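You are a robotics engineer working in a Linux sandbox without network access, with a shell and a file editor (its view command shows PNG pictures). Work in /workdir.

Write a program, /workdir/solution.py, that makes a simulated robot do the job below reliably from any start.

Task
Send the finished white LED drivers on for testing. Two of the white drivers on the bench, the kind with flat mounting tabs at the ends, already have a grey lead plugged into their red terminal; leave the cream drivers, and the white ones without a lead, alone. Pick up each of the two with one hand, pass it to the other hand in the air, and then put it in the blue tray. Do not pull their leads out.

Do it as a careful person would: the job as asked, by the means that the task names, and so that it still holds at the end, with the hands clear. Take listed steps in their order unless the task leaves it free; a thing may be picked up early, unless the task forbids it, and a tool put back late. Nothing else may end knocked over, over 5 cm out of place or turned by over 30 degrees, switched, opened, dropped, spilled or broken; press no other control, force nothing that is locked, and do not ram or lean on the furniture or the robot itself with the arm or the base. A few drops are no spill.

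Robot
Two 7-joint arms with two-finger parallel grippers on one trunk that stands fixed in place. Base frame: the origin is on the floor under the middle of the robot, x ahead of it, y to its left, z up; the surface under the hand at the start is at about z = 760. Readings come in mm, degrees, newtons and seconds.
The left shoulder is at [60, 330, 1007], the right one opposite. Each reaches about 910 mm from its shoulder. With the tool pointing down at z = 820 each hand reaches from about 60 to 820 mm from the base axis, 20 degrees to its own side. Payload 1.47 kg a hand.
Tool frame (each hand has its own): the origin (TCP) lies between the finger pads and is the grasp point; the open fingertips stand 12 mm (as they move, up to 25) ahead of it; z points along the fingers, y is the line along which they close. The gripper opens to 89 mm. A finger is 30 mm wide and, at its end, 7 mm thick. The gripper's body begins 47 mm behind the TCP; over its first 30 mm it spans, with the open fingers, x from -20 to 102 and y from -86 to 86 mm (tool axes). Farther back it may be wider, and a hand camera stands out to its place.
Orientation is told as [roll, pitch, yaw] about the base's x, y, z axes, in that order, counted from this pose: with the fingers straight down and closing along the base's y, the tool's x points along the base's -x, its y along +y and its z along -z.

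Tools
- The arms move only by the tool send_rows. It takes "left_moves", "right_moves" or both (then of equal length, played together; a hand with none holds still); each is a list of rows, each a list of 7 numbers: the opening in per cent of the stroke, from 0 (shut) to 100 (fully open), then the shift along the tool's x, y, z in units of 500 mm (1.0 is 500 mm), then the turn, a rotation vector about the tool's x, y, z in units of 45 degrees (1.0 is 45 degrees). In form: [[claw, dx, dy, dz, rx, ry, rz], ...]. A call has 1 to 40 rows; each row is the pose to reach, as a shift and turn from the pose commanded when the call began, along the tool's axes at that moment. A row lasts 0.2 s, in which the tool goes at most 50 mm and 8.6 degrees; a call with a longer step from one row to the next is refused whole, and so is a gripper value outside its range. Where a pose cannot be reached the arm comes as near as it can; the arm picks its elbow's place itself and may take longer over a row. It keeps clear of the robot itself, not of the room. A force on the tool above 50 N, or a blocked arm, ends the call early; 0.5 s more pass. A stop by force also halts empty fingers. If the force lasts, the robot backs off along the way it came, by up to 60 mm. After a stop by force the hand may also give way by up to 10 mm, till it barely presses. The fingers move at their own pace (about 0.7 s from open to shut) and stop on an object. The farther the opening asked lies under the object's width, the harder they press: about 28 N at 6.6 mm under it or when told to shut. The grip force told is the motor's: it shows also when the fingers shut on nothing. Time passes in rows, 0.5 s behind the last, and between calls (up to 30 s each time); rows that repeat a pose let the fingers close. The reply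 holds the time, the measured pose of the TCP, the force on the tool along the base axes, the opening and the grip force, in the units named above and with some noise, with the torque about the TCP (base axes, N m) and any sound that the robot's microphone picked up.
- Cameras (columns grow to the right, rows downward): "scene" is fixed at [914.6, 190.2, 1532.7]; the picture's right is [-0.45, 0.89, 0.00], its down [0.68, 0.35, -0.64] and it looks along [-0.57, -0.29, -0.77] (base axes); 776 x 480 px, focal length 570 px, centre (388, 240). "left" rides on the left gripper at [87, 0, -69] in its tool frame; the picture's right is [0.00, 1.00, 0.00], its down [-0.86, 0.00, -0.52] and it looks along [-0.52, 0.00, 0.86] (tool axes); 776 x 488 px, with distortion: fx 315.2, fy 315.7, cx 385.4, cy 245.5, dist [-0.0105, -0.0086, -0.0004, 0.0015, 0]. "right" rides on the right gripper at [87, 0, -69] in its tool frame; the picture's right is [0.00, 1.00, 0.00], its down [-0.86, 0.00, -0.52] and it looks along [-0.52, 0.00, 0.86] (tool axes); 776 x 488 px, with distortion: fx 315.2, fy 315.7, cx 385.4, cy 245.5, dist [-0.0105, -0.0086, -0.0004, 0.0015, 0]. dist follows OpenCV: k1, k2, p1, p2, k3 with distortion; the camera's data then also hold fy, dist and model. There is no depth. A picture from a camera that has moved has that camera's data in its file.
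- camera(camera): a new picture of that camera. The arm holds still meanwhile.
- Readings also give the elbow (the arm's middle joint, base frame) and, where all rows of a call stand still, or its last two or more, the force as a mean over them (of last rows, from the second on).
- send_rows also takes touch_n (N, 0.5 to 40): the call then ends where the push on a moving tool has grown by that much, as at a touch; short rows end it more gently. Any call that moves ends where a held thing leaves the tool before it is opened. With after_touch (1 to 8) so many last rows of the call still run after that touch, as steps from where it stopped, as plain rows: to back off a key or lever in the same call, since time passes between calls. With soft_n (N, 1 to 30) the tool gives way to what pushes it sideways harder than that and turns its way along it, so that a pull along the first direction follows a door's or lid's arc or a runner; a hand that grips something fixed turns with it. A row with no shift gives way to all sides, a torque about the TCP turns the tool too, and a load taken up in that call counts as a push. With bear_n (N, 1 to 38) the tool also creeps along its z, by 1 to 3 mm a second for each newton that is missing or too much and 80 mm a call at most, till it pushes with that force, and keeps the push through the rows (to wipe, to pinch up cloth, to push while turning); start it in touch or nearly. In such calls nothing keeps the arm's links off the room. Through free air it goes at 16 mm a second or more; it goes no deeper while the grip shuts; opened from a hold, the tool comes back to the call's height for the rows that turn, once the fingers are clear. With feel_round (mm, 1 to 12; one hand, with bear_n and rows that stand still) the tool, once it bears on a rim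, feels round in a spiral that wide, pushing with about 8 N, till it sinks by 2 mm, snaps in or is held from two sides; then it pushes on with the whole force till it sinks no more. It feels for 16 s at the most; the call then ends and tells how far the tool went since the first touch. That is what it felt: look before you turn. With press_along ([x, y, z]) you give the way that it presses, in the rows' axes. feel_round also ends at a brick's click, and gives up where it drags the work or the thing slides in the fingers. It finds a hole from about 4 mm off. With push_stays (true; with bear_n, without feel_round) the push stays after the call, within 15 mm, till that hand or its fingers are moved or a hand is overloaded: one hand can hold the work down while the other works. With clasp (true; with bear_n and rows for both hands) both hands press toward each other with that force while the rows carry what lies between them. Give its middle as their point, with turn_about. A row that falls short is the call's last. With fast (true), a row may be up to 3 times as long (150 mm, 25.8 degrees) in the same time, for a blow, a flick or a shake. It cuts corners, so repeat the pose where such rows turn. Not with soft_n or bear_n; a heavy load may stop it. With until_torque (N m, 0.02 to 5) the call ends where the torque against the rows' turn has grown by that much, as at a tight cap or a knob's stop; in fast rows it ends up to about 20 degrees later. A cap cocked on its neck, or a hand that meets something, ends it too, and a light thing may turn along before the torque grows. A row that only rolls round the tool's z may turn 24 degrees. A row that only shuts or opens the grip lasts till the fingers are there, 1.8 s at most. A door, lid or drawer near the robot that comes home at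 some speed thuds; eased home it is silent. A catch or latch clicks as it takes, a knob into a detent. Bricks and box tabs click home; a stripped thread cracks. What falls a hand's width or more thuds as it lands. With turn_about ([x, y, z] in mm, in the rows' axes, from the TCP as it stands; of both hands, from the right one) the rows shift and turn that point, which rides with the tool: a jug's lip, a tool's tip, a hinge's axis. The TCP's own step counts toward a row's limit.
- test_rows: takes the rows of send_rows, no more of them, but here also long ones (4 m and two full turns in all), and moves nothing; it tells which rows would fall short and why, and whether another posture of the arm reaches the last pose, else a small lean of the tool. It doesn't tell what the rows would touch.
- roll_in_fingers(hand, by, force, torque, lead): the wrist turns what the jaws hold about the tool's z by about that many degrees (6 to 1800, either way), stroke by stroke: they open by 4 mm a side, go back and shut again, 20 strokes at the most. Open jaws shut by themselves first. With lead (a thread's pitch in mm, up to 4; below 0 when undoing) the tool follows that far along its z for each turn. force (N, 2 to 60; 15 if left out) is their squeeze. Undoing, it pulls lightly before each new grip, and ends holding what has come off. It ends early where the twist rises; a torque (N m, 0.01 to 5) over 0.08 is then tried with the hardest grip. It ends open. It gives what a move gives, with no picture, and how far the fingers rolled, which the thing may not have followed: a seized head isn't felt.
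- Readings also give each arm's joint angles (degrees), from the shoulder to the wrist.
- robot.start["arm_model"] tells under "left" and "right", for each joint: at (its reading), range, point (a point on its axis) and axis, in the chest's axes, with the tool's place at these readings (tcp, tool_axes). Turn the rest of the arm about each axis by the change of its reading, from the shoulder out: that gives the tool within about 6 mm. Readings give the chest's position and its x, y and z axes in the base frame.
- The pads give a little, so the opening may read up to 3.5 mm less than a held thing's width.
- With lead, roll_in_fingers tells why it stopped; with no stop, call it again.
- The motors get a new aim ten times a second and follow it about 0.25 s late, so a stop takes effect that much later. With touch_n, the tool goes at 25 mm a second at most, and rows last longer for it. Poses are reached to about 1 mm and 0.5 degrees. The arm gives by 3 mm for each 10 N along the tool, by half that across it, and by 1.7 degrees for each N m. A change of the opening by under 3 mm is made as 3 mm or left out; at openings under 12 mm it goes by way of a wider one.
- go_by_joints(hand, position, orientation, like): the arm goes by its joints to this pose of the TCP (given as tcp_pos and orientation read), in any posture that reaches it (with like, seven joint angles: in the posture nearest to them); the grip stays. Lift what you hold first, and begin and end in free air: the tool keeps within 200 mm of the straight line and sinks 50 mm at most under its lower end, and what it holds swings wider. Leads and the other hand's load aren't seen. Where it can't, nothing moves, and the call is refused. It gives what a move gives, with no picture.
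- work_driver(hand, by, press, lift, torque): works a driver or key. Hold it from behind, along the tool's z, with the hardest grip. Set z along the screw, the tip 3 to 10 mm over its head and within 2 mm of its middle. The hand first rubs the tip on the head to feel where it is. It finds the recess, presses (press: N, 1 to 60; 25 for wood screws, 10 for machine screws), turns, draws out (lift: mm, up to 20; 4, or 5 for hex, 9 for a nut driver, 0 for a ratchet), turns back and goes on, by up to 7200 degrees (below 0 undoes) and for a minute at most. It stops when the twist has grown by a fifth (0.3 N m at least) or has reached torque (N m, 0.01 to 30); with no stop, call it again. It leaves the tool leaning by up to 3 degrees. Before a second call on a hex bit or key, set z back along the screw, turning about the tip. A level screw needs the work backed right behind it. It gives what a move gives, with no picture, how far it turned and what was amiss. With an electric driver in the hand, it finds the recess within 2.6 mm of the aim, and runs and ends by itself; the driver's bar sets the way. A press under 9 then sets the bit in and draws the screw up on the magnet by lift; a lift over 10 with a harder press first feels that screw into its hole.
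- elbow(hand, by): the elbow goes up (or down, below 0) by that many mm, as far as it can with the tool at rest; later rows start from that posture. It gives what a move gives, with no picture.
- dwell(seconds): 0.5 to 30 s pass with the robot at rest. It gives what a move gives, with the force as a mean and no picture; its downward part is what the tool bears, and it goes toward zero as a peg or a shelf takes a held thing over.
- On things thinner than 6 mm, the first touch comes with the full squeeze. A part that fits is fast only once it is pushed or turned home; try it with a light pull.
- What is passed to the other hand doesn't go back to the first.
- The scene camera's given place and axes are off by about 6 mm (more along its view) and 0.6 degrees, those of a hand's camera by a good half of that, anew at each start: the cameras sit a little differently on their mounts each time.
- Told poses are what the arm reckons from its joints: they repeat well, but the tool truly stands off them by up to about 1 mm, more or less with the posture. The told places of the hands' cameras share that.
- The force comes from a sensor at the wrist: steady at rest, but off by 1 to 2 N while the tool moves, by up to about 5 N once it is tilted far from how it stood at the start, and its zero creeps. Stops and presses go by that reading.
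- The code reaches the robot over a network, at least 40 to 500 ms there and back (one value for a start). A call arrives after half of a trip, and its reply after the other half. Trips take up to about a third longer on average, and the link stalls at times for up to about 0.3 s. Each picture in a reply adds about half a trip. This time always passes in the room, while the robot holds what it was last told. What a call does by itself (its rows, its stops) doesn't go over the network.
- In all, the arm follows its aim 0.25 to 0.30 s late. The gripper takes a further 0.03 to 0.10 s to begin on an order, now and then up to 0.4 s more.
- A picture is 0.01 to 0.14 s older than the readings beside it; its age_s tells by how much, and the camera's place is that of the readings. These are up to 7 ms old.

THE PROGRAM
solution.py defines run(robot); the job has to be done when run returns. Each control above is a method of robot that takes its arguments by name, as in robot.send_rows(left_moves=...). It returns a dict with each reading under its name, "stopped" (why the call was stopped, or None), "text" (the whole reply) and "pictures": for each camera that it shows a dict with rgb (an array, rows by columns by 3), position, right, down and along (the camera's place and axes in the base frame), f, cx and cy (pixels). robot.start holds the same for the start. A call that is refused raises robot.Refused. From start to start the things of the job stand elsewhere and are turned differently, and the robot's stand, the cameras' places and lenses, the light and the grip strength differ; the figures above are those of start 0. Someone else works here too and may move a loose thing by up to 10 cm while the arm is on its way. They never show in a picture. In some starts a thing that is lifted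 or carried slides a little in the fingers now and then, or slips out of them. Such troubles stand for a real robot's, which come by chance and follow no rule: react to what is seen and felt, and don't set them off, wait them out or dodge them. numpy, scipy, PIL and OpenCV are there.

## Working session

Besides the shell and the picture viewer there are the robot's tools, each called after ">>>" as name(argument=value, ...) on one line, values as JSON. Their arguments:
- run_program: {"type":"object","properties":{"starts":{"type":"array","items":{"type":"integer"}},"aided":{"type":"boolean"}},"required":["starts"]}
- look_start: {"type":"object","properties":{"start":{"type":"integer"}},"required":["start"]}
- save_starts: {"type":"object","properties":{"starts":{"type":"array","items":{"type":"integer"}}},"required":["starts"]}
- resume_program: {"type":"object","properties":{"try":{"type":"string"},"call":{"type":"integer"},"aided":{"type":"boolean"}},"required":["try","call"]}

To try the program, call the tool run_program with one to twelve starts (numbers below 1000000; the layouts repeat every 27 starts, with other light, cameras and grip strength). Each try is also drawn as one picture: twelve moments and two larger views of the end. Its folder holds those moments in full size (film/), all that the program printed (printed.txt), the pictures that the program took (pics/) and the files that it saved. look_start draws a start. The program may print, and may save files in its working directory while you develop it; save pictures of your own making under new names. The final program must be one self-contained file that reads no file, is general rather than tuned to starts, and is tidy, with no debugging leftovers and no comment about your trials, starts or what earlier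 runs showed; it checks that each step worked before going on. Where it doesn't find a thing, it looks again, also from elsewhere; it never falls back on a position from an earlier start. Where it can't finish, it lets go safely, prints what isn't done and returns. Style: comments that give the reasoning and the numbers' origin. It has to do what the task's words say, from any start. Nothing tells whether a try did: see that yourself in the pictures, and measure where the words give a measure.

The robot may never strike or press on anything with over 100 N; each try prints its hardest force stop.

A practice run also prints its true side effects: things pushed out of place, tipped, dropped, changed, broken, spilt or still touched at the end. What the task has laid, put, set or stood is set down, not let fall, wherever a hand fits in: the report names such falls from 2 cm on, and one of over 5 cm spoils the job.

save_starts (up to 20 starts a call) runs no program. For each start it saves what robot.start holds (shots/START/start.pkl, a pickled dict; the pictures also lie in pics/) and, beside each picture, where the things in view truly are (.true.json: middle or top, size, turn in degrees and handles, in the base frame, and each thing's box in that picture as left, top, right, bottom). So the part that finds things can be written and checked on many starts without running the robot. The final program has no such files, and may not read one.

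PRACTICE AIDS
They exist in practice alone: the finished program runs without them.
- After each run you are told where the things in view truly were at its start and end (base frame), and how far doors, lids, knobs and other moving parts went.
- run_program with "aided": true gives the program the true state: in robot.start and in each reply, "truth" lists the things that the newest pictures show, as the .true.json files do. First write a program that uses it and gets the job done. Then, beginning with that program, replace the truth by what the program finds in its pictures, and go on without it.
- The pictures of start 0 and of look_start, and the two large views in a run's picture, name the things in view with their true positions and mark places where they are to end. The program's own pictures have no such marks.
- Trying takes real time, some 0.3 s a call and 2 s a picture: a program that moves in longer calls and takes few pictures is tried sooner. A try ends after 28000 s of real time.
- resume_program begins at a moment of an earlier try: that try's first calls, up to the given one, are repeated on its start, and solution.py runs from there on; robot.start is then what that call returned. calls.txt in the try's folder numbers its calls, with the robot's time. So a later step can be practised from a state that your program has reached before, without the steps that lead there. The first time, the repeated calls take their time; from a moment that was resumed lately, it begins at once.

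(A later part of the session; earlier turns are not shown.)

```bash
cd /workdir; cat src/a_geo.py src/b_view.py src/c_face.py
```

```text
import itertools

import cv2
import numpy as np
from scipy.optimize import least_squares, minimize
from scipy.spatial.transform import Rotation

BENCH = 760.0  # height of the bench top, from the robot's description

# ------------------------------------------------------------------ geometry
# Poses are 4 x 4 matrices in the base frame; lengths are mm and angles degrees.


def rigid(shift=(0, 0, 0), turn=(0, 0, 0)):
    """The pose with this origin and this rotation vector."""
    pose = np.eye(4)
    pose[:3, :3] = Rotation.from_rotvec(turn, degrees=True).as_matrix()
    pose[:3, 3] = shift
    return pose


def frame(x, z, origin=(0, 0, 0)):
    """The pose with these x and z axes and this origin."""
    pose = np.eye(4)
    pose[:3] = np.column_stack([x, np.cross(z, x), z, origin])
    return pose


def level(x, y, z, heading=0.0):
    """The pose at x, y, z whose z axis points up and whose x axis has this heading."""
    return rigid((x, y, z), (0, 0, heading))


def inverse(pose):
    return np.linalg.inv(pose)


def apply(pose, points):
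    return np.asarray(points, float) @ pose[:3, :3].T + pose[:3, 3]


def unit(vectors):
    return vectors / (np.linalg.norm(vectors, axis=-1, keepdims=True) + 1e-12)


def turn_of(pose):
    return Rotation.from_matrix(pose[:3, :3]).as_rotvec(degrees=True)


def heading_of(pose):
    return np.degrees(np.arctan2(pose[1, 0], pose[0, 0]))


def apart(a, b):
    """The distance and the angle between two poses."""
    step = inverse(a) @ b
    return np.linalg.norm(step[:3, 3]), np.linalg.norm(turn_of(step))


def box(xs, ys, zs):
    """The corners of a box."""
    return np.array(list(itertools.product(xs, ys, zs)), float)


def grid(half_x, half_y, step):
    """Points of the plane z = 0, laid out as a picture: columns along x, rows along y."""
    nx, ny = round(half_x / step), round(half_y / step)
    x, y = np.meshgrid(np.arange(-nx, nx + 1) * step, np.arange(-ny, ny + 1) * step)
    return np.dstack([x, y, 0 * x]).astype(float)


def refine(cost, first, steps):
    """The minimum of a cost near a first guess, to 0.2 mm or degrees, begun with steps of this size."""
    simplex = np.vstack([first, first + np.diag(steps)])
    return minimize(cost, first, method="Nelder-Mead",
                    options={"initial_simplex": simplex, "xatol": 0.2, "fatol": np.inf}).x


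def blur(image, sigma):
    return cv2.GaussianBlur(image, (0, 0), sigma)


# ------------------------------------------------------------------ cameras


class View:
    """A picture from a hand's camera, with the geometry that maps the room into it."""

    def __init__(self, picture, camera):
        self.camera = camera
        self.rgb = np.asarray(picture["rgb"], np.float32)
        # On a log scale a contrast does not depend on the light; the 10 tames grain in the dark.
        self.tone = np.log(blur(self.rgb.mean(axis=2), 0.6) + 10)
        self.told = np.eye(4)
        self.told[:3] = np.column_stack([picture[k] for k in ("right", "down", "along", "position")])
        self.focal = np.array([picture["f"], picture.get("fy", picture["f"])], float)
        self.centre = np.array([picture["cx"], picture["cy"]], float)
        self.lens = picture.get("dist", [0] * 5)

    @property
    def pose(self):
        return self.told @ self.camera.mount

    def pixels(self, points):
        """Where points of the room fall in the picture; far outside it for those not in sight."""
        seen = apply(inverse(self.pose), points)
        depth = np.maximum(seen[..., 2], 1e-3)
        x, y = seen[..., 0] / depth, seen[..., 1] / depth
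        r2 = x * x + y * y
        k1, k2, p1, p2, k3 = self.lens
        radial = 1 + r2 * (k1 + r2 * (k2 + r2 * k3))
        bent = np.stack([x * radial + 2 * p1 * x * y + p2 * (r2 + 2 * x * x),
                         y * radial + 2 * p2 * x * y + p1 * (r2 + 2 * y * y)], axis=-1)
        # The lens polynomial folds back beyond the picture's corners, which lie at r2 = 2.2.
        return np.where(r2[..., None] < 3, bent * self.focal + self.centre, -1e3).astype(np.float32)

    def sees(self, points):
        at = self.pixels(points)
        return ((at >= 1) & (at <= np.array(self.tone.shape[::-1]) - 2)).all(axis=-1)

    def sample(self, image, points):
        """The values of an image of this view at a grid of points of the room."""
        return cv2.remap(image, self.pixels(points), None, cv2.INTER_LINEAR, borderMode=cv2.BORDER_REPLICATE)

    def ground(self, height, step):
        """A grid on the level plane at this height, over the part that this view shows well."""
        eye, along = self.pose[:3, 3], self.pose[:3, 2]
        rise = eye[2] - height
        middle = eye + 0.35 * rise * along  # the fingers hide most of what lies farther out
        return apply(level(middle[0], middle[1], height), grid(1.2 * rise, 1.2 * rise, step))


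class Camera:
    """A hand's camera, which works out how it sits on its mount.

    Its told place is off by up to 8 mm at the bench, twice the room that the open jaws have
    beside a driver. Marks seen from several poses of the hand show that error: the lines of
    sight to one mark meet only once the mount is right.
    """

    SPREAD = np.array([3.0, 3.0, 3.0, 0.3, 0.3, 0.3])  # of the mount, from the robot's description

    def __init__(self):
        self.mount = np.eye(4)
        self.calibrated = False
        self.pairs = []  # told poses of two views, and the lines of sight to the marks in both

    def calibrate(self, views):
        """Refines the mount from views taken with the tool upright, if they share enough marks."""
        marks = [self._marks(view) for view in views]
        for (a, spots_a, looks_a), (b, spots_b, looks_b) in itertools.combinations(marks, 2):
            # A mark 20 mm over the bench moves by up to 35 mm from one top view to another.
            near = np.linalg.norm(spots_a[:, None] - spots_b[None], axis=2) < 35
            if not near.any():
                continue
            best = cv2.BFMatcher().knnMatch(looks_a, looks_b, 2, near.astype(np.uint8))
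            sure = [m[0] for m in best if len(m) == 2 and m[0].distance < min(250, 0.65 * m[1].distance)]
            if sure:
                self.pairs.append((a.told, apply(inverse(a.pose), spots_a[[m.queryIdx for m in sure]]),
                                   b.told, apply(inverse(b.pose), spots_b[[m.trainIdx for m in sure]])))
        if sum(len(pair[1]) for pair in self.pairs) < 40:
            return

        # Upright views cannot tell how high the camera sits, so that is left out of the fit.
        up = views[-1].told[2, :3]

        def mount(error):
            return rigid(error[:3] - up * (up @ error[:3]), error[3:])

        def misfit(error):  # marks are found to about half a pixel
            return np.concatenate([self._cross(mount(error))[0] / 0.5, error / self.SPREAD])

        error = np.zeros(6)
        for scale in (8.0, 1.5):  # lenient at first, then hard on false matches
            error = least_squares(misfit, error, bounds=(-5 * self.SPREAD, 5 * self.SPREAD),
                                  loss="cauchy", f_scale=scale, x_scale=self.SPREAD).x

        # The bench tells the height: its stains and scratches are the lowest fifth or so of all marks.
        miss, heights = self._cross(mount(error))
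        heights = heights[(abs(miss) < 1) & (abs(heights - BENCH - 10) < 25)]
        if len(heights) >= 25:
            self.mount = rigid(up * (BENCH - np.percentile(heights, 12))) @ mount(error)
            self.calibrated = True

    @staticmethod
    def _marks(view):
        """SIFT marks of the top view: there a mark looks the same from every side."""
        ground = view.ground(BENCH + 5, 1.0)
        top = view.sample(view.tone, ground)
        top = np.clip(128 + 250 * (top - blur(top, 12)), 0, 255).astype(np.uint8)
        sift = cv2.SIFT_create(2500, contrastThreshold=0.02)
        found = sift.detect(top, cv2.erode(view.sees(ground).astype(np.uint8), np.ones((11, 11))))
        found = {mark.pt: mark for mark in found if mark.size < 12}
        for mark in found.values():
            mark.angle = 0
        found, looks = sift.compute(top, list(found.values()))
        return view, ground[0, 0] + np.reshape([(*mark.pt, 0) for mark in found], (-1, 3)), looks

    def _cross(self, mount):
        """By how many pixels the paired lines of sight miss each other, and at what height."""
        miss, heights = [], []
        for told_a, rays_a, told_b, rays_b in self.pairs:
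            a, b = told_a @ mount, told_b @ mount
            u, v, base = unit(rays_a @ a[:3, :3].T), unit(rays_b @ b[:3, :3].T), b[:3, 3] - a[:3, 3]
            across = np.cross(u, v)
            miss.append(315 * (unit(np.cross(base, u)) * v).sum(axis=1))  # focal length 315 px
            reach = (np.cross(base, v) * across).sum(axis=1) / ((across ** 2).sum(axis=1) + 1e-12)
            heights.append(a[2, 3] + reach * u[:, 2])
        return np.concatenate(miss), np.concatenate(heights)


# ------------------------------------------------------------------ the drivers
# A driver's own frame lies in the middle of its housing: x points to the end with the red
# terminal, z out of the printed top, and the lead runs off along -y. All its sizes here were
# measured in rectified close-ups.


def contrast(tone, step, fine):
    """The edges and ink of a rectified picture, capped so that no strong edge outvotes the rest."""
    return np.tanh((blur(tone, fine / step) - blur(tone, 3 * fine / step)) / 0.07)


def standard(values):
    """Centred and of length 1, so that the dot product of two is their correlation."""
    return unit(values - values.mean())


class Face:
    """A flat face of a driver, drawn from its outline and its blocks of print."""

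    HALF = 48  # half the side of the square that it is drawn on
    DOT = 0.25  # mm to a pixel of the drawing
    ROUGH = (2.0, 1.6)  # mm to a pixel, and of blur, for searching

    def __init__(self, place, grip, outline, ink):
        self.place = place  # in the driver's frame, z out of the face
        self.grip = grip  # the pose, in the driver's frame, of a tool that comes from this side
        self.height = 2 * np.linalg.norm(place[:3, 3])  # over the bench when this face is up
        self.outline = np.array(outline, float)
        shade = np.full(grid(self.HALF, self.HALF, self.DOT).shape[:2], 0.7, np.float32)
        inside = np.zeros(shade.shape, np.uint8)
        self._fill(shade, outline, 1.0)  # white plastic, brighter than the shade round it
        self._fill(inside, outline, 1)
        for x0, x1, y0, y1, grey in ink:
            self._fill(shade, [(x0, y0), (x1, y0), (x1, y1), (x0, y1)], grey)
        self.tone = np.log(blur(shade, 0.6 / self.DOT))
        self.area = cv2.dilate(inside, np.ones((17, 17))).astype(np.float32)  # with a rim of 2 mm

    def _fill(self, image, corners, value):
        cv2.fillPoly(image, [np.round((np.array(corners) + self.HALF) / self.DOT).astype(np.int32)], value)

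    def _drawn(self, points, step, fine):
        """The contrast that the face should show at a grid of its points, and where that counts."""
        at = ((points[..., :2] + self.HALF) / self.DOT).astype(np.float32)
        tone, area = (cv2.remap(image, at, None, cv2.INTER_LINEAR, borderMode=cv2.BORDER_REPLICATE)
                      for image in (self.tone, self.area))
        return contrast(tone, step, fine), area > 0.5

    def _stencil(self, points):
        """A function that scores this face at every place of a rough picture, as drawn at these points."""
        wanted, area = self._drawn(points, *self.ROUGH)
        wanted[area], wanted[~area] = standard(wanted[area]), 0
        area, grain = area.astype(np.float32), 0.03 * area.sum()  # keeps a bare surface from scoring
        return lambda top: cv2.filter2D(top, -1, wanted) / np.sqrt(cv2.filter2D(top * top, -1, area) + grain)

    def _rough(self, view, points):
        return contrast(view.sample(view.tone, points), *self.ROUGH) * view.sees(points)

    def search(self, view, height, most=4):
        """Rough poses of this face lying level at a height: the best matches over all headings."""
        ground, square = view.ground(height, self.ROUGH[0]), grid(self.HALF, self.HALF, self.ROUGH[0])
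        top = self._rough(view, ground)
        headings = np.arange(0, 360, 6)  # half a step moves a driver's end by one pixel
        scores = [self._stencil(apply(level(0, 0, 0, -heading), square))(top) for heading in headings]
        best, which = np.max(scores, axis=0), np.argmax(scores, axis=0)
        rows, columns = np.nonzero((best == cv2.dilate(best, np.ones((15, 15)))) & (best > 0.35))
        order = np.argsort(-best[rows, columns])[:most]
        return [level(*ground[r, c], headings[which[r, c]]) for r, c in zip(rows[order], columns[order])]

    def shifted(self, poses, view):
        """For each pose that shows this face to the view: its best score within 20 mm, and the pose there."""
        half = abs(self.outline).max(axis=0) + 4
        stencil, points = self._stencil(grid(*half, self.ROUGH[0])), grid(*half + 20, self.ROUGH[0])
        near = (abs(points) <= 20).all(axis=2)
        for pose in poses:
            if unit(view.pose[:3, 3] - pose[:3, 3]) @ pose[:3, 2] > 0.4:  # at a flatter angle print blurs
                scores = stencil(self._rough(view, apply(pose, points)))[near]
                yield scores.max(), pose @ rigid(points[near][scores.argmax()])

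    def compare(self, view, fine):
        """The drawing as a vector, and a function that gives the view's like vector for a pose."""
        step = 0.8 * fine
        points = grid(*(abs(self.outline).max(axis=0) + 7), step)
        wanted, area = self._drawn(points, step, fine)

        def seen(pose):
            return standard(contrast(view.sample(view.tone, apply(pose, points)), step, fine)[area])

        return standard(wanted[area]), seen

    def fit(self, pose, view):
        """Aligns the face with the view, by Gauss-Newton steps from a pose right to about 3 mm.

        Returns the pose, and the correlation between drawing and picture there.
        """
        probes = [rigid(move[:3], move[3:]) for move in 0.4 * np.eye(6)]
        for fine in (1.6, 0.9):
            wanted, seen = self.compare(view, fine)
            for _ in range(12):
                now = seen(pose)
                slopes = np.column_stack([(seen(pose @ probe) - now) / 0.4 for probe in probes])
                move = np.linalg.solve(slopes.T @ slopes + 1e-4 * np.eye(6), slopes.T @ (wanted - now))
                pose = pose @ rigid(move[:3], move[3:])
                if abs(move).max() < 0.05:
                    break
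            match = float(seen(pose) @ wanted)
            if match < 0.5:
                break
        return pose, match


# Ink is given as x from, x to, y from, y to, and brightness with white as 1.
# The two grips lie side by side: 33 mm leaves 3 mm between fingers 30 mm wide, and the finger at
# x = 11 ends 5 mm short of the lead. Fingertips reach 23 mm past the TCP, so from 14.5 mm they
# stop 2 mm short of the far face. The hand's camera is over the end away from the lead.
LABEL = Face(
    rigid((0, 0, 10.5)), frame((-1, 0, 0), (0, 0, -1), (11, 0, 14.5)),
    [(-30.2, -17.5), (18, -17.5), (18, 0), (30.2, 0), (30.2, 17.5), (-18, 17.5), (-18, 0), (-30.2, 0)],
    [(-1.4, 20.3, 4.3, 9.1, 0.52), (0.2, 18.8, 10.4, 15.3, 0.65), (22.5, 28.7, 5.9, 12.8, 0.55),  # rating, maker, code
     (-15.7, -6.8, 10.2, 13.7, 0.82), (-15.8, -7.6, 3.9, 7.1, 0.82), (-28.8, -15.8, -10.6, -6.5, 0.8),  # signs
     (-14.7, 15.3, -2.6, -0.4, 0.85), (-8.3, 15.3, -11.6, -3.4, 0.89), (-18, 15.4, -15.5, -13.5, 0.76)])  # small print
PLATE = Face(
    rigid((0, 0, -10.5), (0, 180, 0)), frame((-1, 0, 0), (0, 0, 1), (-22, 0, -14.5)),
    [(-40, 18.5), (-40, 2), (-34.5, 2), (-34.5, -2), (-40, -2), (-40, -11.5), (-34.5, -18.5),
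     (40, -18.5), (40, -2), (34.5, -2), (34.5, 2), (40, 2), (40, 11.5), (34.5, 18.5)],
    [(-24, -18, -9, 10, 0.77), (-12, -5.4, -2.6, 4.6, 0.73), (-3, 20, -4, 5.5, 0.91)])  # date, code, lot
```

```bash
cd /workdir; cat src/d_find.py src/e_arms.py
```

```text
HOUSING = box((-40, 40), (-18.5, 18.5), (-10.5, 10.5))  # round the housing and its tabs


def trace_lead(pose, view):
    """Follows a cable from the red terminal of a driver at this pose.

    Returns how clearly the weakest quarter of it stands out (a step in log brightness), and its
    course in the driver's frame. The lead is stiff, so a parabola describes it.
    """
    along = np.linspace(0.1, 0.9, 40)
    slant, bend = (a.reshape(-1, 1) for a in np.meshgrid(np.arange(-45, 46, 2.5), np.arange(-30, 31, 2.5)))
    courses = np.stack(np.broadcast_arrays(33 + slant * along + bend * along ** 2, -14 - 94 * along, 0.0), axis=-1)
    points = apply(pose, courses.reshape(-1, 1, 3) + np.outer(np.arange(-4, 4.1), (1, 0, 0)))
    points = points.reshape(len(courses), -1, 3)
    profiles = view.sample(view.tone, points).reshape(len(courses), 4, -1, 9).mean(axis=2)
    # Second differences answer to a line of 4 mm, but not to the even slope of a shadow.
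    lines = abs(2 * profiles[..., 2:-2] - profiles[..., :-4] - profiles[..., 4:]).max(axis=2) / 2
    clear = np.where(view.sees(points).all(axis=1), lines.min(axis=1), 0)
    return float(clear.max()), courses[np.argmax(clear)]


class Sighting:
    """A driver as one view shows it."""

    def __init__(self, face, rough, view):
        """Fits the face from a rough pose of it."""
        self.face, self.view = face, view
        fitted, self.match = face.fit(rough, view)
        self.pose = fitted @ inverse(face.place)
        # One view is least sure of the distance, but no corner can lie under the bench.
        sight = self.pose[:3, 3] - view.pose[:3, 3]
        self.pose[:3, 3] += sight * min(0, (BENCH - 3 - apply(self.pose, HOUSING)[:, 2].min()) / sight[2])
        self.centre = self.pose[:3, 3]
        self.tilt = np.degrees(np.arccos(np.clip(fitted[2, 2], -1, 1)))
        # A driver's face correlates at 0.8 to 0.9 with its drawing, other things at under 0.55.
        self.real = self.match > 0.68
        self.lead, self.course = trace_lead(self.pose, view) if self.real else (0.0, None)

    @property
    def wired(self):
        return self.lead > 0.05  # a cable gives 0.06 to 0.2, bare or scratched bench up to 0.03

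    def away(self, other):
        return np.linalg.norm(self.centre - other.centre)


def sight_drivers(views, faces, lifts=(0,)):
    """The drivers that lie with one of these faces up, this far above the bench; wired ones first."""
    seen = [Sighting(face, rough, view) for view, face, lift in itertools.product(views, faces, lifts)
            for rough in face.search(view, BENCH + face.height + lift)]
    drivers = []
    for sighting in sorted((s for s in seen if s.real), key=lambda s: (not s.wired, -s.match)):
        if all(sighting.away(known) > 30 for known in drivers):
            drivers.append(sighting)
    return drivers


def sight_tilted(view, point, headings, mark=(0, 0, 0)):
    """The best sighting of a driver in any attitude, with this mark of its own frame near a point.

    The stiff lead cannot point into the bench, so the driver can only be rolled lead upward.
    """
    turns = [level(0, 0, 0, heading) @ rigid(turn=(0, pitch, 0)) @ rigid(turn=(-roll, 0, 0))
             for heading in headings for pitch in (-22, 0, 22) for roll in range(0, 181, 18)]
    poses = [rigid(point) @ turn @ rigid(-np.array(mark)) for turn in turns]
    tries = [(score, face, rough) for face in (LABEL, PLATE)
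             for score, rough in face.shifted([pose @ face.place for pose in poses], view)]
    best = sorted(tries, key=lambda t: -t[0])[:5]
    return max((Sighting(face, rough, view) for _, face, rough in best), key=lambda s: s.match, default=None)


def sight_load(face, load, tool, view):
    """The pose of a held driver in the tool's frame, sought round this one; None if it is not seen."""
    wanted, seen = face.compare(view, 1.1)

    def slid(by):  # the jaws leave it free only to shift along x and z and to pitch about y
        return rigid((by[0], 0, by[1]), (0, by[2], 0)) @ load

    def miss(by):
        return -seen(tool @ slid(by) @ face.place) @ wanted

    first = min(itertools.product(range(-10, 11, 2), range(-4, 17, 2), (-12, 0, 12)), key=miss)
    best = refine(miss, first, (1, 1, 4))
    return slid(best) if -miss(best) > 0.45 else None  # in the hand's shade it matches at 0.55 to 0.85


# ------------------------------------------------------------------ the tray
# Its frame lies on the bench under its middle, with x along the longer side.

TRAY_HALF = np.array([100.0, 75.0])  # at the rim, outside; measured as the drivers were
TRAY_RIM, TRAY_FLOOR = 40.0, 3.0
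TRAY_HULL = np.vstack([box((inset - x, x - inset), (inset - y, y - inset), (z,))
                       for x, y in (TRAY_HALF - (4, 0), TRAY_HALF - (0, 4))  # rounded corners
                       for z, inset in ((0, 3), (TRAY_RIM, 0))])  # the walls lean out by 3 mm


def outside_tray(tray, points):
    """How far the points lie outside the tray's outline, seen from above; below 0 is inside."""
    return (abs(apply(inverse(tray), points)[..., :2]) - TRAY_HALF).max(axis=-1)


def tray_evidence(view):
    """For each pixel: 1 for the tray's blue, -1 for other things, 0 where the hand may hide it."""
    _, green, blue = np.moveaxis(np.log(blur(view.rgb, 1.0) + 10), 2, 0)
    cast = np.median((blue - green)[view.tone >= np.percentile(view.tone, 90)])  # the brightest tenth is white
    # Log blue over green is 0.25 or more on the tray, and 0.1 at most on the bench and the teal floor.
    evidence = np.clip((blue - green - cast - 0.17) / 0.06, -1, 1)
    hidden = evidence[int(view.centre[1] + 0.08 * view.focal[1]):]  # from the fingertips' row down
    hidden[hidden < 0] = 0
    return evidence


def find_tray(views, guess=None):
    """The tray's pose, or None if the views don't show it (near the guess, if there is one)."""
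    evidence = [tray_evidence(view) for view in views]
    if guess is None:
        step = 5.0
        ground = apply(level(500, 0, BENCH + TRAY_RIM / 2), grid(450, 750, step))  # all that the arms reach
        votes = sum(view.sample(e, ground) * view.sees(ground) for view, e in zip(views, evidence))
        votes = np.clip(votes, -1, 1).astype(np.float32)
        headings = np.arange(0, 180, 10)
        outs = [outside_tray(level(0, 0, 0, heading), grid(160, 160, step)) for heading in headings]
        scores = [cv2.filter2D(votes, -1, (out < 0) - 0.5 * ((out > 10) & (out < 35))) for out in outs]
        which, row, column = np.unravel_index(np.argmax(scores), np.shape(scores))
        guess = level(*ground[row, column, :2], BENCH, headings[which])

    def outlines(place):
        for view, e in zip(views, evidence):
            corners = view.pixels(apply(level(place[0], place[1], BENCH, place[2]), TRAY_HULL))
            if (corners > -1e3).all():
                hull = np.round(cv2.convexHull(corners) * 16).astype(np.int32)
                yield e, cv2.fillConvexPoly(np.zeros(e.shape, np.uint8), hull, 255, cv2.LINE_AA, 4)

    place = refine(lambda at: -sum(np.vdot(e, inside) for e, inside in outlines(at)),
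                   (*guess[:2, 3], heading_of(guess)), (10, 10, 6))

    # The outline must be blue but for what lies in it, and a band round it must not be.
    blue = other = beyond = 0
    for e, inside in outlines(place):
        band = cv2.dilate(inside, np.ones((27, 27))) > cv2.dilate(inside, np.ones((11, 11)))
        blue += (e[inside > 0] > 0).sum()
        other += (e[inside > 0] < 0).sum()
        beyond += (e[band] > 0).sum()
    if blue > 5000 and other < 0.5 * blue and beyond < 0.015 * blue:
        return level(place[0], place[1], BENCH, place[2])
    return None




# ------------------------------------------------------------------ free room


def finger_room(face):
    """Points that the open fingers take up, in the driver's frame, with 2 mm to spare.

    They stand from 22 to 29 mm off its middle at the tips, and to 38 mm at the height of a rim.
    """
    points = grid(17, 39, 2.0).reshape(-1, 3)
    return points[abs(points[:, 1]) > 19] + (face.grip[0, 3], 0, 0)


def on_wall(tray, points):
    return abs(outside_tray(tray, points) + 3) < 4  # from the rim's outside to the wall's foot


def crowding(poses, seen, view, tray):
    """How much would be in the way of this driver, and of the fingers beside it, at each pose."""
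    step = 2.0
    ground = view.ground(BENCH + 5, step)
    tone = view.sample(view.tone, ground)
    busy = np.maximum(abs(contrast(tone, step, 1.4)) - 0.25, 0)  # edges, less the grain
    # What is under half as bright as the bench, and not the tray, is the floor or some dark thing.
    busy[(tone < np.percentile(view.tone, 90) - 0.8) & (outside_tray(tray, ground) > 0)] = 1
    if view is seen.view:  # the driver, its shadow and its lead go along, so they are not in the way
        own = np.zeros(view.tone.shape, np.uint8)
        cv2.fillConvexPoly(own, cv2.convexHull(view.pixels(apply(seen.pose, HOUSING * 1.12))).astype(np.int32), 1)
        cable = np.vstack([seen.course - (7, 0, 0), seen.course[::-1] + (7, 0, 0)])
        cv2.fillPoly(own, [view.pixels(apply(seen.pose, cable)).astype(np.int32)], 1)
        busy[view.sample(own, ground) > 0] = 0
    busy[~view.sees(ground)] = 1
    busy[on_wall(tray, ground)] = 5

    def under(points):
        at = np.array([(apply(pose, points) - ground[0, 0])[:, :2] / step for pose in poses], np.float32)
        return cv2.remap(busy.astype(np.float32), at, None, cv2.INTER_LINEAR, borderValue=1).mean(axis=1)

    return 2 * under(finger_room(seen.face)) + under(grid(41, 19, 2.0).reshape(-1, 3)) + 0.2 * under(seen.course)
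# ------------------------------------------------------------------ the arms

DOWN = np.diag([-1.0, 1.0, -1.0, 1.0])  # the tool at orientation [0, 0, 0]

# Openings in per cent of the 89 mm stroke.
SHUT_ON = 35  # 31 mm: 5 mm under a driver's width presses with some 25 N
NARROW = 15  # 13 mm: both fingertips fit on a driver's top
BESIDE = 50  # 44.5 mm: 4 mm to spare on each side, yet narrow enough to get between loose leads
WIDE = 62  # 55 mm, for the pass in the air, where nothing is in the way
HELD_WIDTH = (33.5, 39.0)  # a driver reads 35.5 to 37 mm; more means that something else is caught too


class Trouble(Exception):
    """A step has not worked."""


def upright(x, y, z, yaw):
    """The tool pointing straight down."""
    return level(x, y, z, yaw) @ DOWN


def yaw_and_lean(pose):
    """Splits a tool's orientation into a yaw while it points down, and then a lean from there."""
    axis = np.cross((0, 0, -1), pose[:3, 2])
    lean = unit(axis) * np.degrees(np.arctan2(np.linalg.norm(axis), -pose[2, 2]))
    return heading_of(rigid(turn=-lean) @ pose @ DOWN), lean


class Arm:
    """One arm: its readings, its camera and what it holds."""

    def __init__(self, name, side):
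        self.name, self.side = name, side
        self.camera = Camera()
        self.opening = 100
        self.load = None  # the pose of a held driver in the tool's frame
        self.face = None  # the face of it that is turned to this hand

    def read(self, reply):
        self.pose = rigid(reply[self.name + "_tcp_pos"])
        self.pose[:3, :3] = Rotation.from_euler("xyz", reply[self.name + "_orientation"], degrees=True).as_matrix()
        self.pose = self.pose @ DOWN
        self.width = reply[self.name + "_gripper_width"]
        self.wrist = reply[self.name + "_joint angles"][6]

    @property
    def gripping(self):
        return HELD_WIDTH[0] < self.width < HELD_WIDTH[1]

    def from_shoulder(self, point):
        """The way from the shoulder to a point, seen from above: ahead, and inward."""
        return np.array([point[0] - 60, 330 - self.side * point[1]])

    def reaches(self, point):
        """Whether the upright tool gets there: the arm gives out at 690 mm, less the grip's offset."""
        return np.linalg.norm(self.from_shoulder(point)) < 665

    def twist(self, point, yaw):
        """About the angle of the last joint for this yaw at this point; it turns to 175 either way."""
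        ahead, inward = self.from_shoulder(point)
        return self.side * yaw + np.degrees(np.arctan2(inward, ahead)) - 181

    def path(self, goal):
        """A straight way to the goal that turns the wrist within its range.

        Returns the pose as a function of the share done, and the way's length and turn.
        """
        begin, end = self.pose[:3, 3], goal[:3, 3]
        (yaw0, lean0), (yaw1, lean1) = yaw_and_lean(self.pose), yaw_and_lean(goal)
        yaw0 += self.side * 360 * round((self.wrist - self.twist(begin, yaw0)) / 360)
        if apart(self.pose, goal)[1] < 30:  # the elbow makes up for a little beyond the range
            yaw1 += 360 * round((yaw0 - yaw1) / 360)
        else:
            yaw1 -= self.side * 360 * round(self.twist(end, yaw1) / 360)

        def pose_at(share):
            return (rigid(begin + share * (end - begin), lean0 + share * (lean1 - lean0))
                    @ upright(0, 0, 0, yaw0 + share * (yaw1 - yaw0)))

        return pose_at, np.linalg.norm(end - begin), np.hypot(yaw1 - yaw0, np.linalg.norm(lean1 - lean0))


class Body:
    """Moves the two arms, and notices when a move fails or a held driver is gone."""

    def __init__(self, robot):
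        self.robot = robot
        self.arms = Arm("left", 1), Arm("right", -1)
        self.read(robot.start)

    def read(self, reply):
        for arm in self.arms:
            arm.read(reply)
        for arm in self.arms:
            if arm.load is not None and arm.width < HELD_WIDTH[0]:
                arm.load = None
                raise Trouble(f"the driver slipped out of the {arm.name} hand")

    def look(self, arm):
        return View(self.robot.camera(camera=arm.name)["pictures"][arm.name], arm.camera)

    def grip(self, arm, opening):
        arm.opening = opening
        self.read(self.robot.send_rows(**{arm.name + "_moves": [[opening, 0, 0, 0, 0, 0, 0]] * 3}))

    def move(self, goals, **manner):
        """Takes each arm to its goal. Tells whether a touch (see touch_n) ended the move."""
        for _ in range(2):  # a second go after a stop for no lasting reason, or to make up a shortfall
            stopped = self.follow(goals, **manner)
            if stopped and "as much as was asked" in stopped:
                return True
            misses = {arm: apart(arm.pose, goal) for arm, goal in goals.items()}
            short = [arm for arm, (gap, angle) in misses.items() if gap > 3 or angle > 2.5]
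            if not short:
                return False
            if stopped and "left the tool" not in stopped:
                break
        raise Trouble(f"the {short[0].name} arm did not get where it should ({stopped or 'out of reach'})")

    def follow(self, goals, pace=35.0, **manner):
        """Sends the rows to the goals, each of at most this many mm. Tells why they were stopped, if so."""
        paths = {arm: arm.path(goal) for arm, goal in goals.items()}
        # A row may turn by 8.6 degrees, and a call's rotation vectors must stay under half a turn.
        count = int(np.ceil(max(max(length / pace, turn / 7.5, 1) for _, length, turn in paths.values())))
        shares = np.append(np.arange(1, count + 1) / count, 1.0)
        for part in np.array_split(shares, -(-len(shares) // 22)):
            rows = {}
            for arm, (pose_at, _, _) in paths.items():
                steps = [inverse(pose_at(part[0] - 1 / count)) @ pose_at(share) for share in part]
                rows[arm.name + "_moves"] = [[arm.opening, *(s[:3, 3] / 500).tolist(), *(turn_of(s) / 45).tolist()]
                                             for s in steps]
            reply = self.robot.send_rows(**rows, **manner)
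            self.read(reply)
            if reply["stopped"]:
                return reply["stopped"]
        return None
```

```bash
cd /workdir; cat src/f_job.py
```

```text
# ------------------------------------------------------------------ the job

CARRY = BENCH + 190  # TCP height for travel: what hangs from the hand clears stacks 125 mm tall
PASS = BENCH + 220  # for the pass: the lead hangs down by 140 mm, over a rim 40 mm high


def back(pose, distance):
    """The tool's pose drawn back along its fingers."""
    return pose @ rigid((0, 0, -distance))


def raised(pose, height):
    """The pose moved straight up or down to this height."""
    return rigid((0, 0, height - pose[2, 3])) @ pose


def lying(face):
    """The pose of a driver on the plane z = 0 with this face up."""
    return rigid((0, 0, 10.5), (0, 0, 0) if face is LABEL else (0, 180, 0))


class Driver:
    """One of the two drivers that are to be sent on."""

    def __init__(self, seen):
        self.seen = seen  # its latest sighting
        self.passed = False
        self.done = False


class Job(Body):
    def __init__(self, robot):
        super().__init__(robot)
        self.drivers = []
        self.tray = None
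        self.giver, self.taker = self.arms
        self.meeting = None  # x and y of the pass

    def other(self, arm):
        return self.arms[arm is self.arms[0]]

    # ---- looking

    def survey(self, spots):
        """Looks at a spot of the bench with each of these arms, from three sides."""
        views = {arm: [] if arm.camera.pairs else [self.look(arm)] for arm in spots}
        yaws = (0, 90, 180) if min(arm.wrist for arm in spots) < -60 else (180, 90, 0)
        for arm in spots:
            arm.opening = 100
        for yaw in yaws:
            self.move({arm: upright(x, y, PASS, arm.side * yaw) for arm, (x, y) in spots.items()})
            for arm in spots:
                views[arm].append(self.look(arm))
        for arm in spots:
            if not arm.camera.calibrated:
                arm.camera.calibrate(views[arm])
        return [view for arm in spots for view in views[arm][-3:]]

    def sweeps(self):
        """Views of the bench, from further places each time that more are asked for."""
        for x, y in ((520, 200), (590, 330), (450, 450), (420, 170)):
            yield self.survey({arm: (x, arm.side * y) for arm in self.arms})

    def find_all(self):
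        views, wired = [], []
        for fresh in self.sweeps():
            views += fresh
            self.tray = find_tray(views)
            wired = [s for s in sight_drivers(views, [LABEL]) if s.wired]
            if len(wired) < 2:
                wired = [s for s in sight_drivers(views, [LABEL, PLATE], (0, 20)) if s.wired]
            if len(wired) >= 2 and self.tray is not None and all(arm.camera.calibrated for arm in self.arms):
                break
        if self.tray is None or not wired:
            raise Trouble("the blue tray was not found" if wired else "no wired driver was found")
        wired = sorted(wired, key=lambda s: -s.lead)[:2]
        # The one nearer the tray goes first, so that the other is not carried over it.
        self.drivers = [Driver(s) for s in sorted(wired, key=lambda s: np.linalg.norm(s.centre - self.tray[:3, 3]))]
        x, y, _ = np.mean([s.centre for s in wired], axis=0)
        self.giver, self.taker = self.arms[::1 if y > self.tray[1, 3] else -1]
        self.meeting = np.clip(x, 480, 595), 60 * self.taker.side

    def tell_apart(self, driver, sightings):
        """Of these sightings, the wired one nearest to where this driver was, leaving out the other driver."""
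        wired = [s for s in sightings if s.wired]
        for other in self.drivers:
            nearest = min(wired, key=other.seen.away, default=None)
            if other is not driver and nearest and nearest.away(other.seen) < 25:
                wired.remove(nearest)
        return min(wired, key=driver.seen.away, default=None)

    def look_again(self, arm, driver, expected=None):
        """A fresh sighting of a driver that should lie under the hand."""
        view, face = self.look(arm), driver.seen.face
        seen = Sighting(face, (driver.seen.pose if expected is None else expected) @ face.place, view)
        if not seen.real:
            seen = self.tell_apart(driver, sight_drivers([view], [LABEL, PLATE]))
        if seen is None:
            raise Trouble("the driver is not where it was")
        driver.seen = seen
        return seen

    def update_tray(self, views, guess=None):
        """Takes over the tray's pose as these views show it. Tells by how far it has moved, or None."""
        tray = find_tray(views, guess)
        if tray is None:
            return None
        if apart(tray, self.tray)[1] > 90:  # it looks the same turned end for end
            tray = tray @ level(0, 0, 0, 180)
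        moved, self.tray = apart(tray, self.tray)[0], tray
        return moved

    def find_again(self, driver, spot):
        """Looks for a driver, first round this spot and then all over the bench."""
        arm = self.arms[bool(spot[1] < 0)]
        near = self.survey({arm: np.clip(spot[:2], (450, -450), (590, 450))})
        for views in itertools.chain([near], self.sweeps()):
            self.update_tray(views)
            for lifts in ((0,), (18, 36)):  # on the bench, or else propped up on something
                seen = self.tell_apart(driver, sight_drivers(views, [LABEL, PLATE], lifts))
                if seen:
                    driver.seen = seen
                    return
        raise Trouble("a driver that was lost could not be found again")

    def in_tray(self, driver):
        corners = apply(driver.seen.pose, HOUSING)
        return outside_tray(self.tray, corners).max() < 0 and driver.seen.centre[2] < BENCH + TRAY_RIM - 10

    def feel_load(self, arm, view):
        """Notes how the driver sits in the hand now: it may have slid in the fingers."""
        load = sight_load(arm.face, arm.load, arm.pose, view)
        if load is not None:
            arm.load = load

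    # ---- moving

    def rise(self, arm):
        if arm.pose[2, 3] < CARRY - 5:
            self.move({arm: raised(arm.pose, CARRY)})

    def parking(self, arm):
        return upright(400, arm.side * 400, PASS + 20, 180)

    def park(self, arm):
        if apart(arm.pose, self.parking(arm))[0] > 5:
            self.rise(arm)
            self.move({arm: self.parking(arm)})

    def grasp_of(self, seen):
        """The tool's pose for gripping a driver as it lies."""
        top = seen.pose @ seen.face.place
        if seen.tilt < 7:  # one view gives tilt to 4 degrees and height to 3 mm: within that, it lies flat
            floor = BENCH + (TRAY_FLOOR if outside_tray(self.tray, seen.centre) < 0 else 0)
            height = top[2, 3] if top[2, 3] > floor + seen.face.height + 4 else floor + seen.face.height
            top = level(*top[:2, 3], height, heading_of(top))
        return top @ inverse(seen.face.place) @ seen.face.grip

    def hover(self, arm, driver, distance):
        """Brings the open hand to this far over its grip, by looking and correcting in turn."""
        arm.opening = BESIDE
        for _ in range(4):
            grasp = self.grasp_of(driver.seen)
            goal = back(grasp, distance)
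            if np.linalg.norm(goal[:2, 3] - arm.pose[:2, 3]) > 45 or apart(goal, arm.pose)[1] > 25:
                self.rise(arm)
                self.move({arm: raised(goal, CARRY)})
            if self.move({arm: goal}, touch_n=6):
                raise Trouble("something stands in the way of the hand")
            gap, angle = apart(grasp, self.grasp_of(self.look_again(arm, driver)))
            if gap < 10 and angle < 10:
                return driver.seen
            distance = 110
        raise Trouble("the driver does not keep its place")

    def pick(self, arm, driver):
        """Takes a driver off the bench with a deep grip, and lifts it."""
        self.park(self.other(arm))
        for attempt in range(6):
            overview = self.hover(arm, driver, 110)
            if not on_wall(self.tray, apply(overview.pose, finger_room(overview.face))).any():
                grasp = self.grasp_of(self.hover(arm, driver, 48))
                self.move({arm: back(grasp, 30)}, touch_n=3) or self.move({arm: grasp}, touch_n=3)
                short = -apply(inverse(grasp), arm.pose[:3, 3])[2]
                if short < 3.5 + 1.5 * attempt:
                    if short > 1:
                        self.move({arm: back(arm.pose, 1)})  # off what the fingers touched
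                    self.grip(arm, SHUT_ON)
                    if arm.gripping:
                        arm.face = driver.seen.face
                        arm.load = inverse(arm.pose) @ grasp @ inverse(arm.face.grip)
                        self.rise(arm)
                        return
                    self.grip(arm, BESIDE)
                self.move({arm: back(grasp, 48)})
            self.slide(arm, driver, overview)
        raise Trouble("there is no room for the fingers beside the driver")

    def slide(self, arm, driver, overview):
        """Slides a driver to freer room nearby, with the fingertips pressed on its top."""
        shifts = [s for s in grid(45, 45, 3.0).reshape(-1, 3) if 8 < np.linalg.norm(s) < 45]
        costs = crowding([rigid(s) @ overview.pose for s in shifts], overview, overview.view, self.tray)
        shift = rigid(shifts[np.argmin(costs + 0.003 * np.linalg.norm(shifts, axis=1))])
        top = driver.seen.pose @ driver.seen.face.place
        press = upright(*top[:3, 3] + (0, 0, 25), yaw_and_lean(arm.pose)[0])
        arm.opening = NARROW
        self.move({arm: back(press, 25)})
        if self.move({arm: back(press, -10)}, touch_n=3):
            self.follow({arm: shift @ arm.pose}, pace=4.0, bear_n=5)
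        self.move({arm: back(arm.pose, 25)})
        arm.opening = BESIDE
        self.move({arm: shift @ back(self.grasp_of(driver.seen), 110)})
        self.look_again(arm, driver, shift @ driver.seen.pose)

    def hand_over(self, driver):
        """Passes the driver in the air, with the hands level and face to face."""
        giver, taker, (x, y) = self.giver, self.taker, self.meeting
        offer = frame((1, 0, 0), (0, -giver.side, 0), (x, y, PASS))
        other_face = PLATE if giver.face is LABEL else LABEL
        beside = giver.face.grip[0, 3] - other_face.grip[0, 3]
        taker.opening = WIDE
        self.move({giver: upright(x, y + giver.side * 60, PASS, 180), taker: upright(x, y + taker.side * 250, PASS, 180)})
        self.move({giver: offer, taker: offer @ rigid((beside, 0, 100), (180, 0, 0))})
        self.feel_load(giver, self.look(giver))
        depth = apply(giver.load, other_face.grip[:3, 3])[2]
        take = giver.pose @ rigid((beside, 0, depth), (180, 0, 0))
        self.move({taker: back(take, 30)})
        if self.move({taker: take}, touch_n=5):
            raise Trouble("the taking hand met something")
        self.grip(taker, SHUT_ON)
        if not taker.gripping:
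            raise Trouble("the taking hand got no grip")
        taker.load, taker.face = inverse(taker.pose) @ giver.pose @ giver.load, other_face
        giver.load, driver.passed = None, True
        self.grip(giver, WIDE)
        self.move({giver: back(giver.pose, 100)})
        self.move({giver: self.parking(giver), taker: upright(x, y + taker.side * 120, PASS, 180)})

    def slots(self, face):
        """The two poses of a driver in the tray: across its ends, each lead running along it.

        45 mm from the middle leaves room for a finger at the wall and for the lead's 135 mm; 8 mm
        toward the red end lets each lead pass the tab of the other driver.
        """
        return [self.tray @ level(0, 0, TRAY_FLOOR, heading) @ lying(face) @ rigid((8, 45, 0)) for heading in (90, 270)]

    def place(self, driver):
        """Sets the held driver down in the tray."""
        arm = self.taker
        inside = [d.seen.centre for d in self.drivers if d is not driver and self.in_tray(d)]

        def cost(slot):
            crowd = sum(max(0, 80 - np.linalg.norm(slot[:3, 3] - centre)) for centre in inside)
            return 10 * crowd + arm.path(slot @ inverse(arm.load))[2]

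        which = int(np.argmin([cost(slot) for slot in self.slots(arm.face)]))

        def release():
            return self.slots(arm.face)[which] @ inverse(arm.load)

        for _ in range(4):
            self.rise(arm)
            self.move({arm: upright(*self.tray[:2, 3], CARRY, yaw_and_lean(release())[0])})
            view = self.look(arm)
            self.feel_load(arm, view)
            moved = self.update_tray([view])
            if moved is None:
                self.update_tray(self.survey({arm: self.tray[:2, 3]}))
            elif moved < 15:
                self.move({arm: raised(release(), release()[2, 3] + 60)})
                moved = self.update_tray([self.look(arm)], self.tray)
                if moved is not None and moved < 8:
                    self.set_down(arm, driver, release())
                    return
        raise Trouble("the tray does not keep its place")

    def put_aside(self, arm, driver):
        """Sets the held driver down on bare bench, where both hands reach it."""
        x, _ = self.meeting
        self.rise(arm)
        self.park(self.other(arm))
        self.move({arm: upright(x, 0, PASS, 180)})
        view = self.look(arm)
        self.feel_load(arm, view)
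        spots = [p for p in apply(rigid((x, 0, 0)), grid(80, 150, 10.0).reshape(-1, 3))
                 if all(a.reaches(p) for a in self.arms) and outside_tray(self.tray, p) > 40]
        poses = [level(*p[:2], BENCH, heading) @ lying(arm.face) for p in spots for heading in range(0, 360, 45)]
        release = poses[np.argmin(crowding(poses, driver.seen, view, self.tray))] @ inverse(arm.load)
        self.move({arm: raised(release, CARRY)})
        self.move({arm: raised(release, release[2, 3] + 60)})
        self.set_down(arm, driver, release)

    def set_down(self, arm, driver, release):
        """Lowers the held driver till it bears, lets go, lifts the hand off and looks how it lies."""
        self.move({arm: raised(release, release[2, 3] + 25)})
        self.move({arm: raised(release, release[2, 3] - 8)}, touch_n=2.5)
        expected, arm.load, driver.seen.face = arm.pose @ arm.load, None, arm.face
        self.grip(arm, BESIDE)
        self.move({arm: back(arm.pose, 110)})
        self.look_again(arm, driver, expected)

    # ---- the whole

    def step(self, driver):
        """Does the next thing that this driver needs."""
        giver, taker = self.giver, self.taker
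        if giver.load is not None:
            self.hand_over(driver)
        elif taker.load is not None and driver.passed:
            self.place(driver)
            driver.done = self.in_tray(driver)
        elif taker.load is not None:
            self.put_aside(taker, driver)
        elif taker.reaches(driver.seen.centre) and (driver.passed or not giver.reaches(driver.seen.centre)):
            self.pick(taker, driver)
        elif giver.reaches(driver.seen.centre):
            driver.passed = False
            self.pick(giver, driver)
        else:
            raise Trouble("a driver lies out of reach")

    def deliver(self, driver):
        mishaps, shaken = 0, False
        while not driver.done and mishaps < 6:
            try:
                if shaken:
                    self.regroup(driver)
                    shaken = False
                self.step(driver)
            except Trouble as trouble:
                print("Trouble:", trouble)
                mishaps, shaken = mishaps + 1, True

    def regroup(self, driver):
        """After a mishap: gets the empty hands out of the way, and looks where the driver is."""
        spot = (self.taker if driver.passed else self.giver).pose[:3, 3].copy()
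        empty = [arm for arm in self.arms if arm.load is None and apart(arm.pose, self.parking(arm))[0] > 5]
        for arm in empty:
            if arm.opening == SHUT_ON:
                self.grip(arm, BESIDE)
            if arm.pose[2, 3] < CARRY - 5 or arm.pose[2, 2] > -0.5:
                self.follow({arm: back(arm.pose, 80)})
        for arm in empty:
            self.park(arm)
        if all(arm.load is None for arm in self.arms):
            self.find_again(driver, spot)


def run(robot):
    job = Job(robot)
    try:
        job.find_all()
        for driver in job.drivers:
            job.deliver(driver)
            print(driver.done)
        job.park(job.taker)
    except Trouble as trouble:
        print("Not done:", trouble)
```

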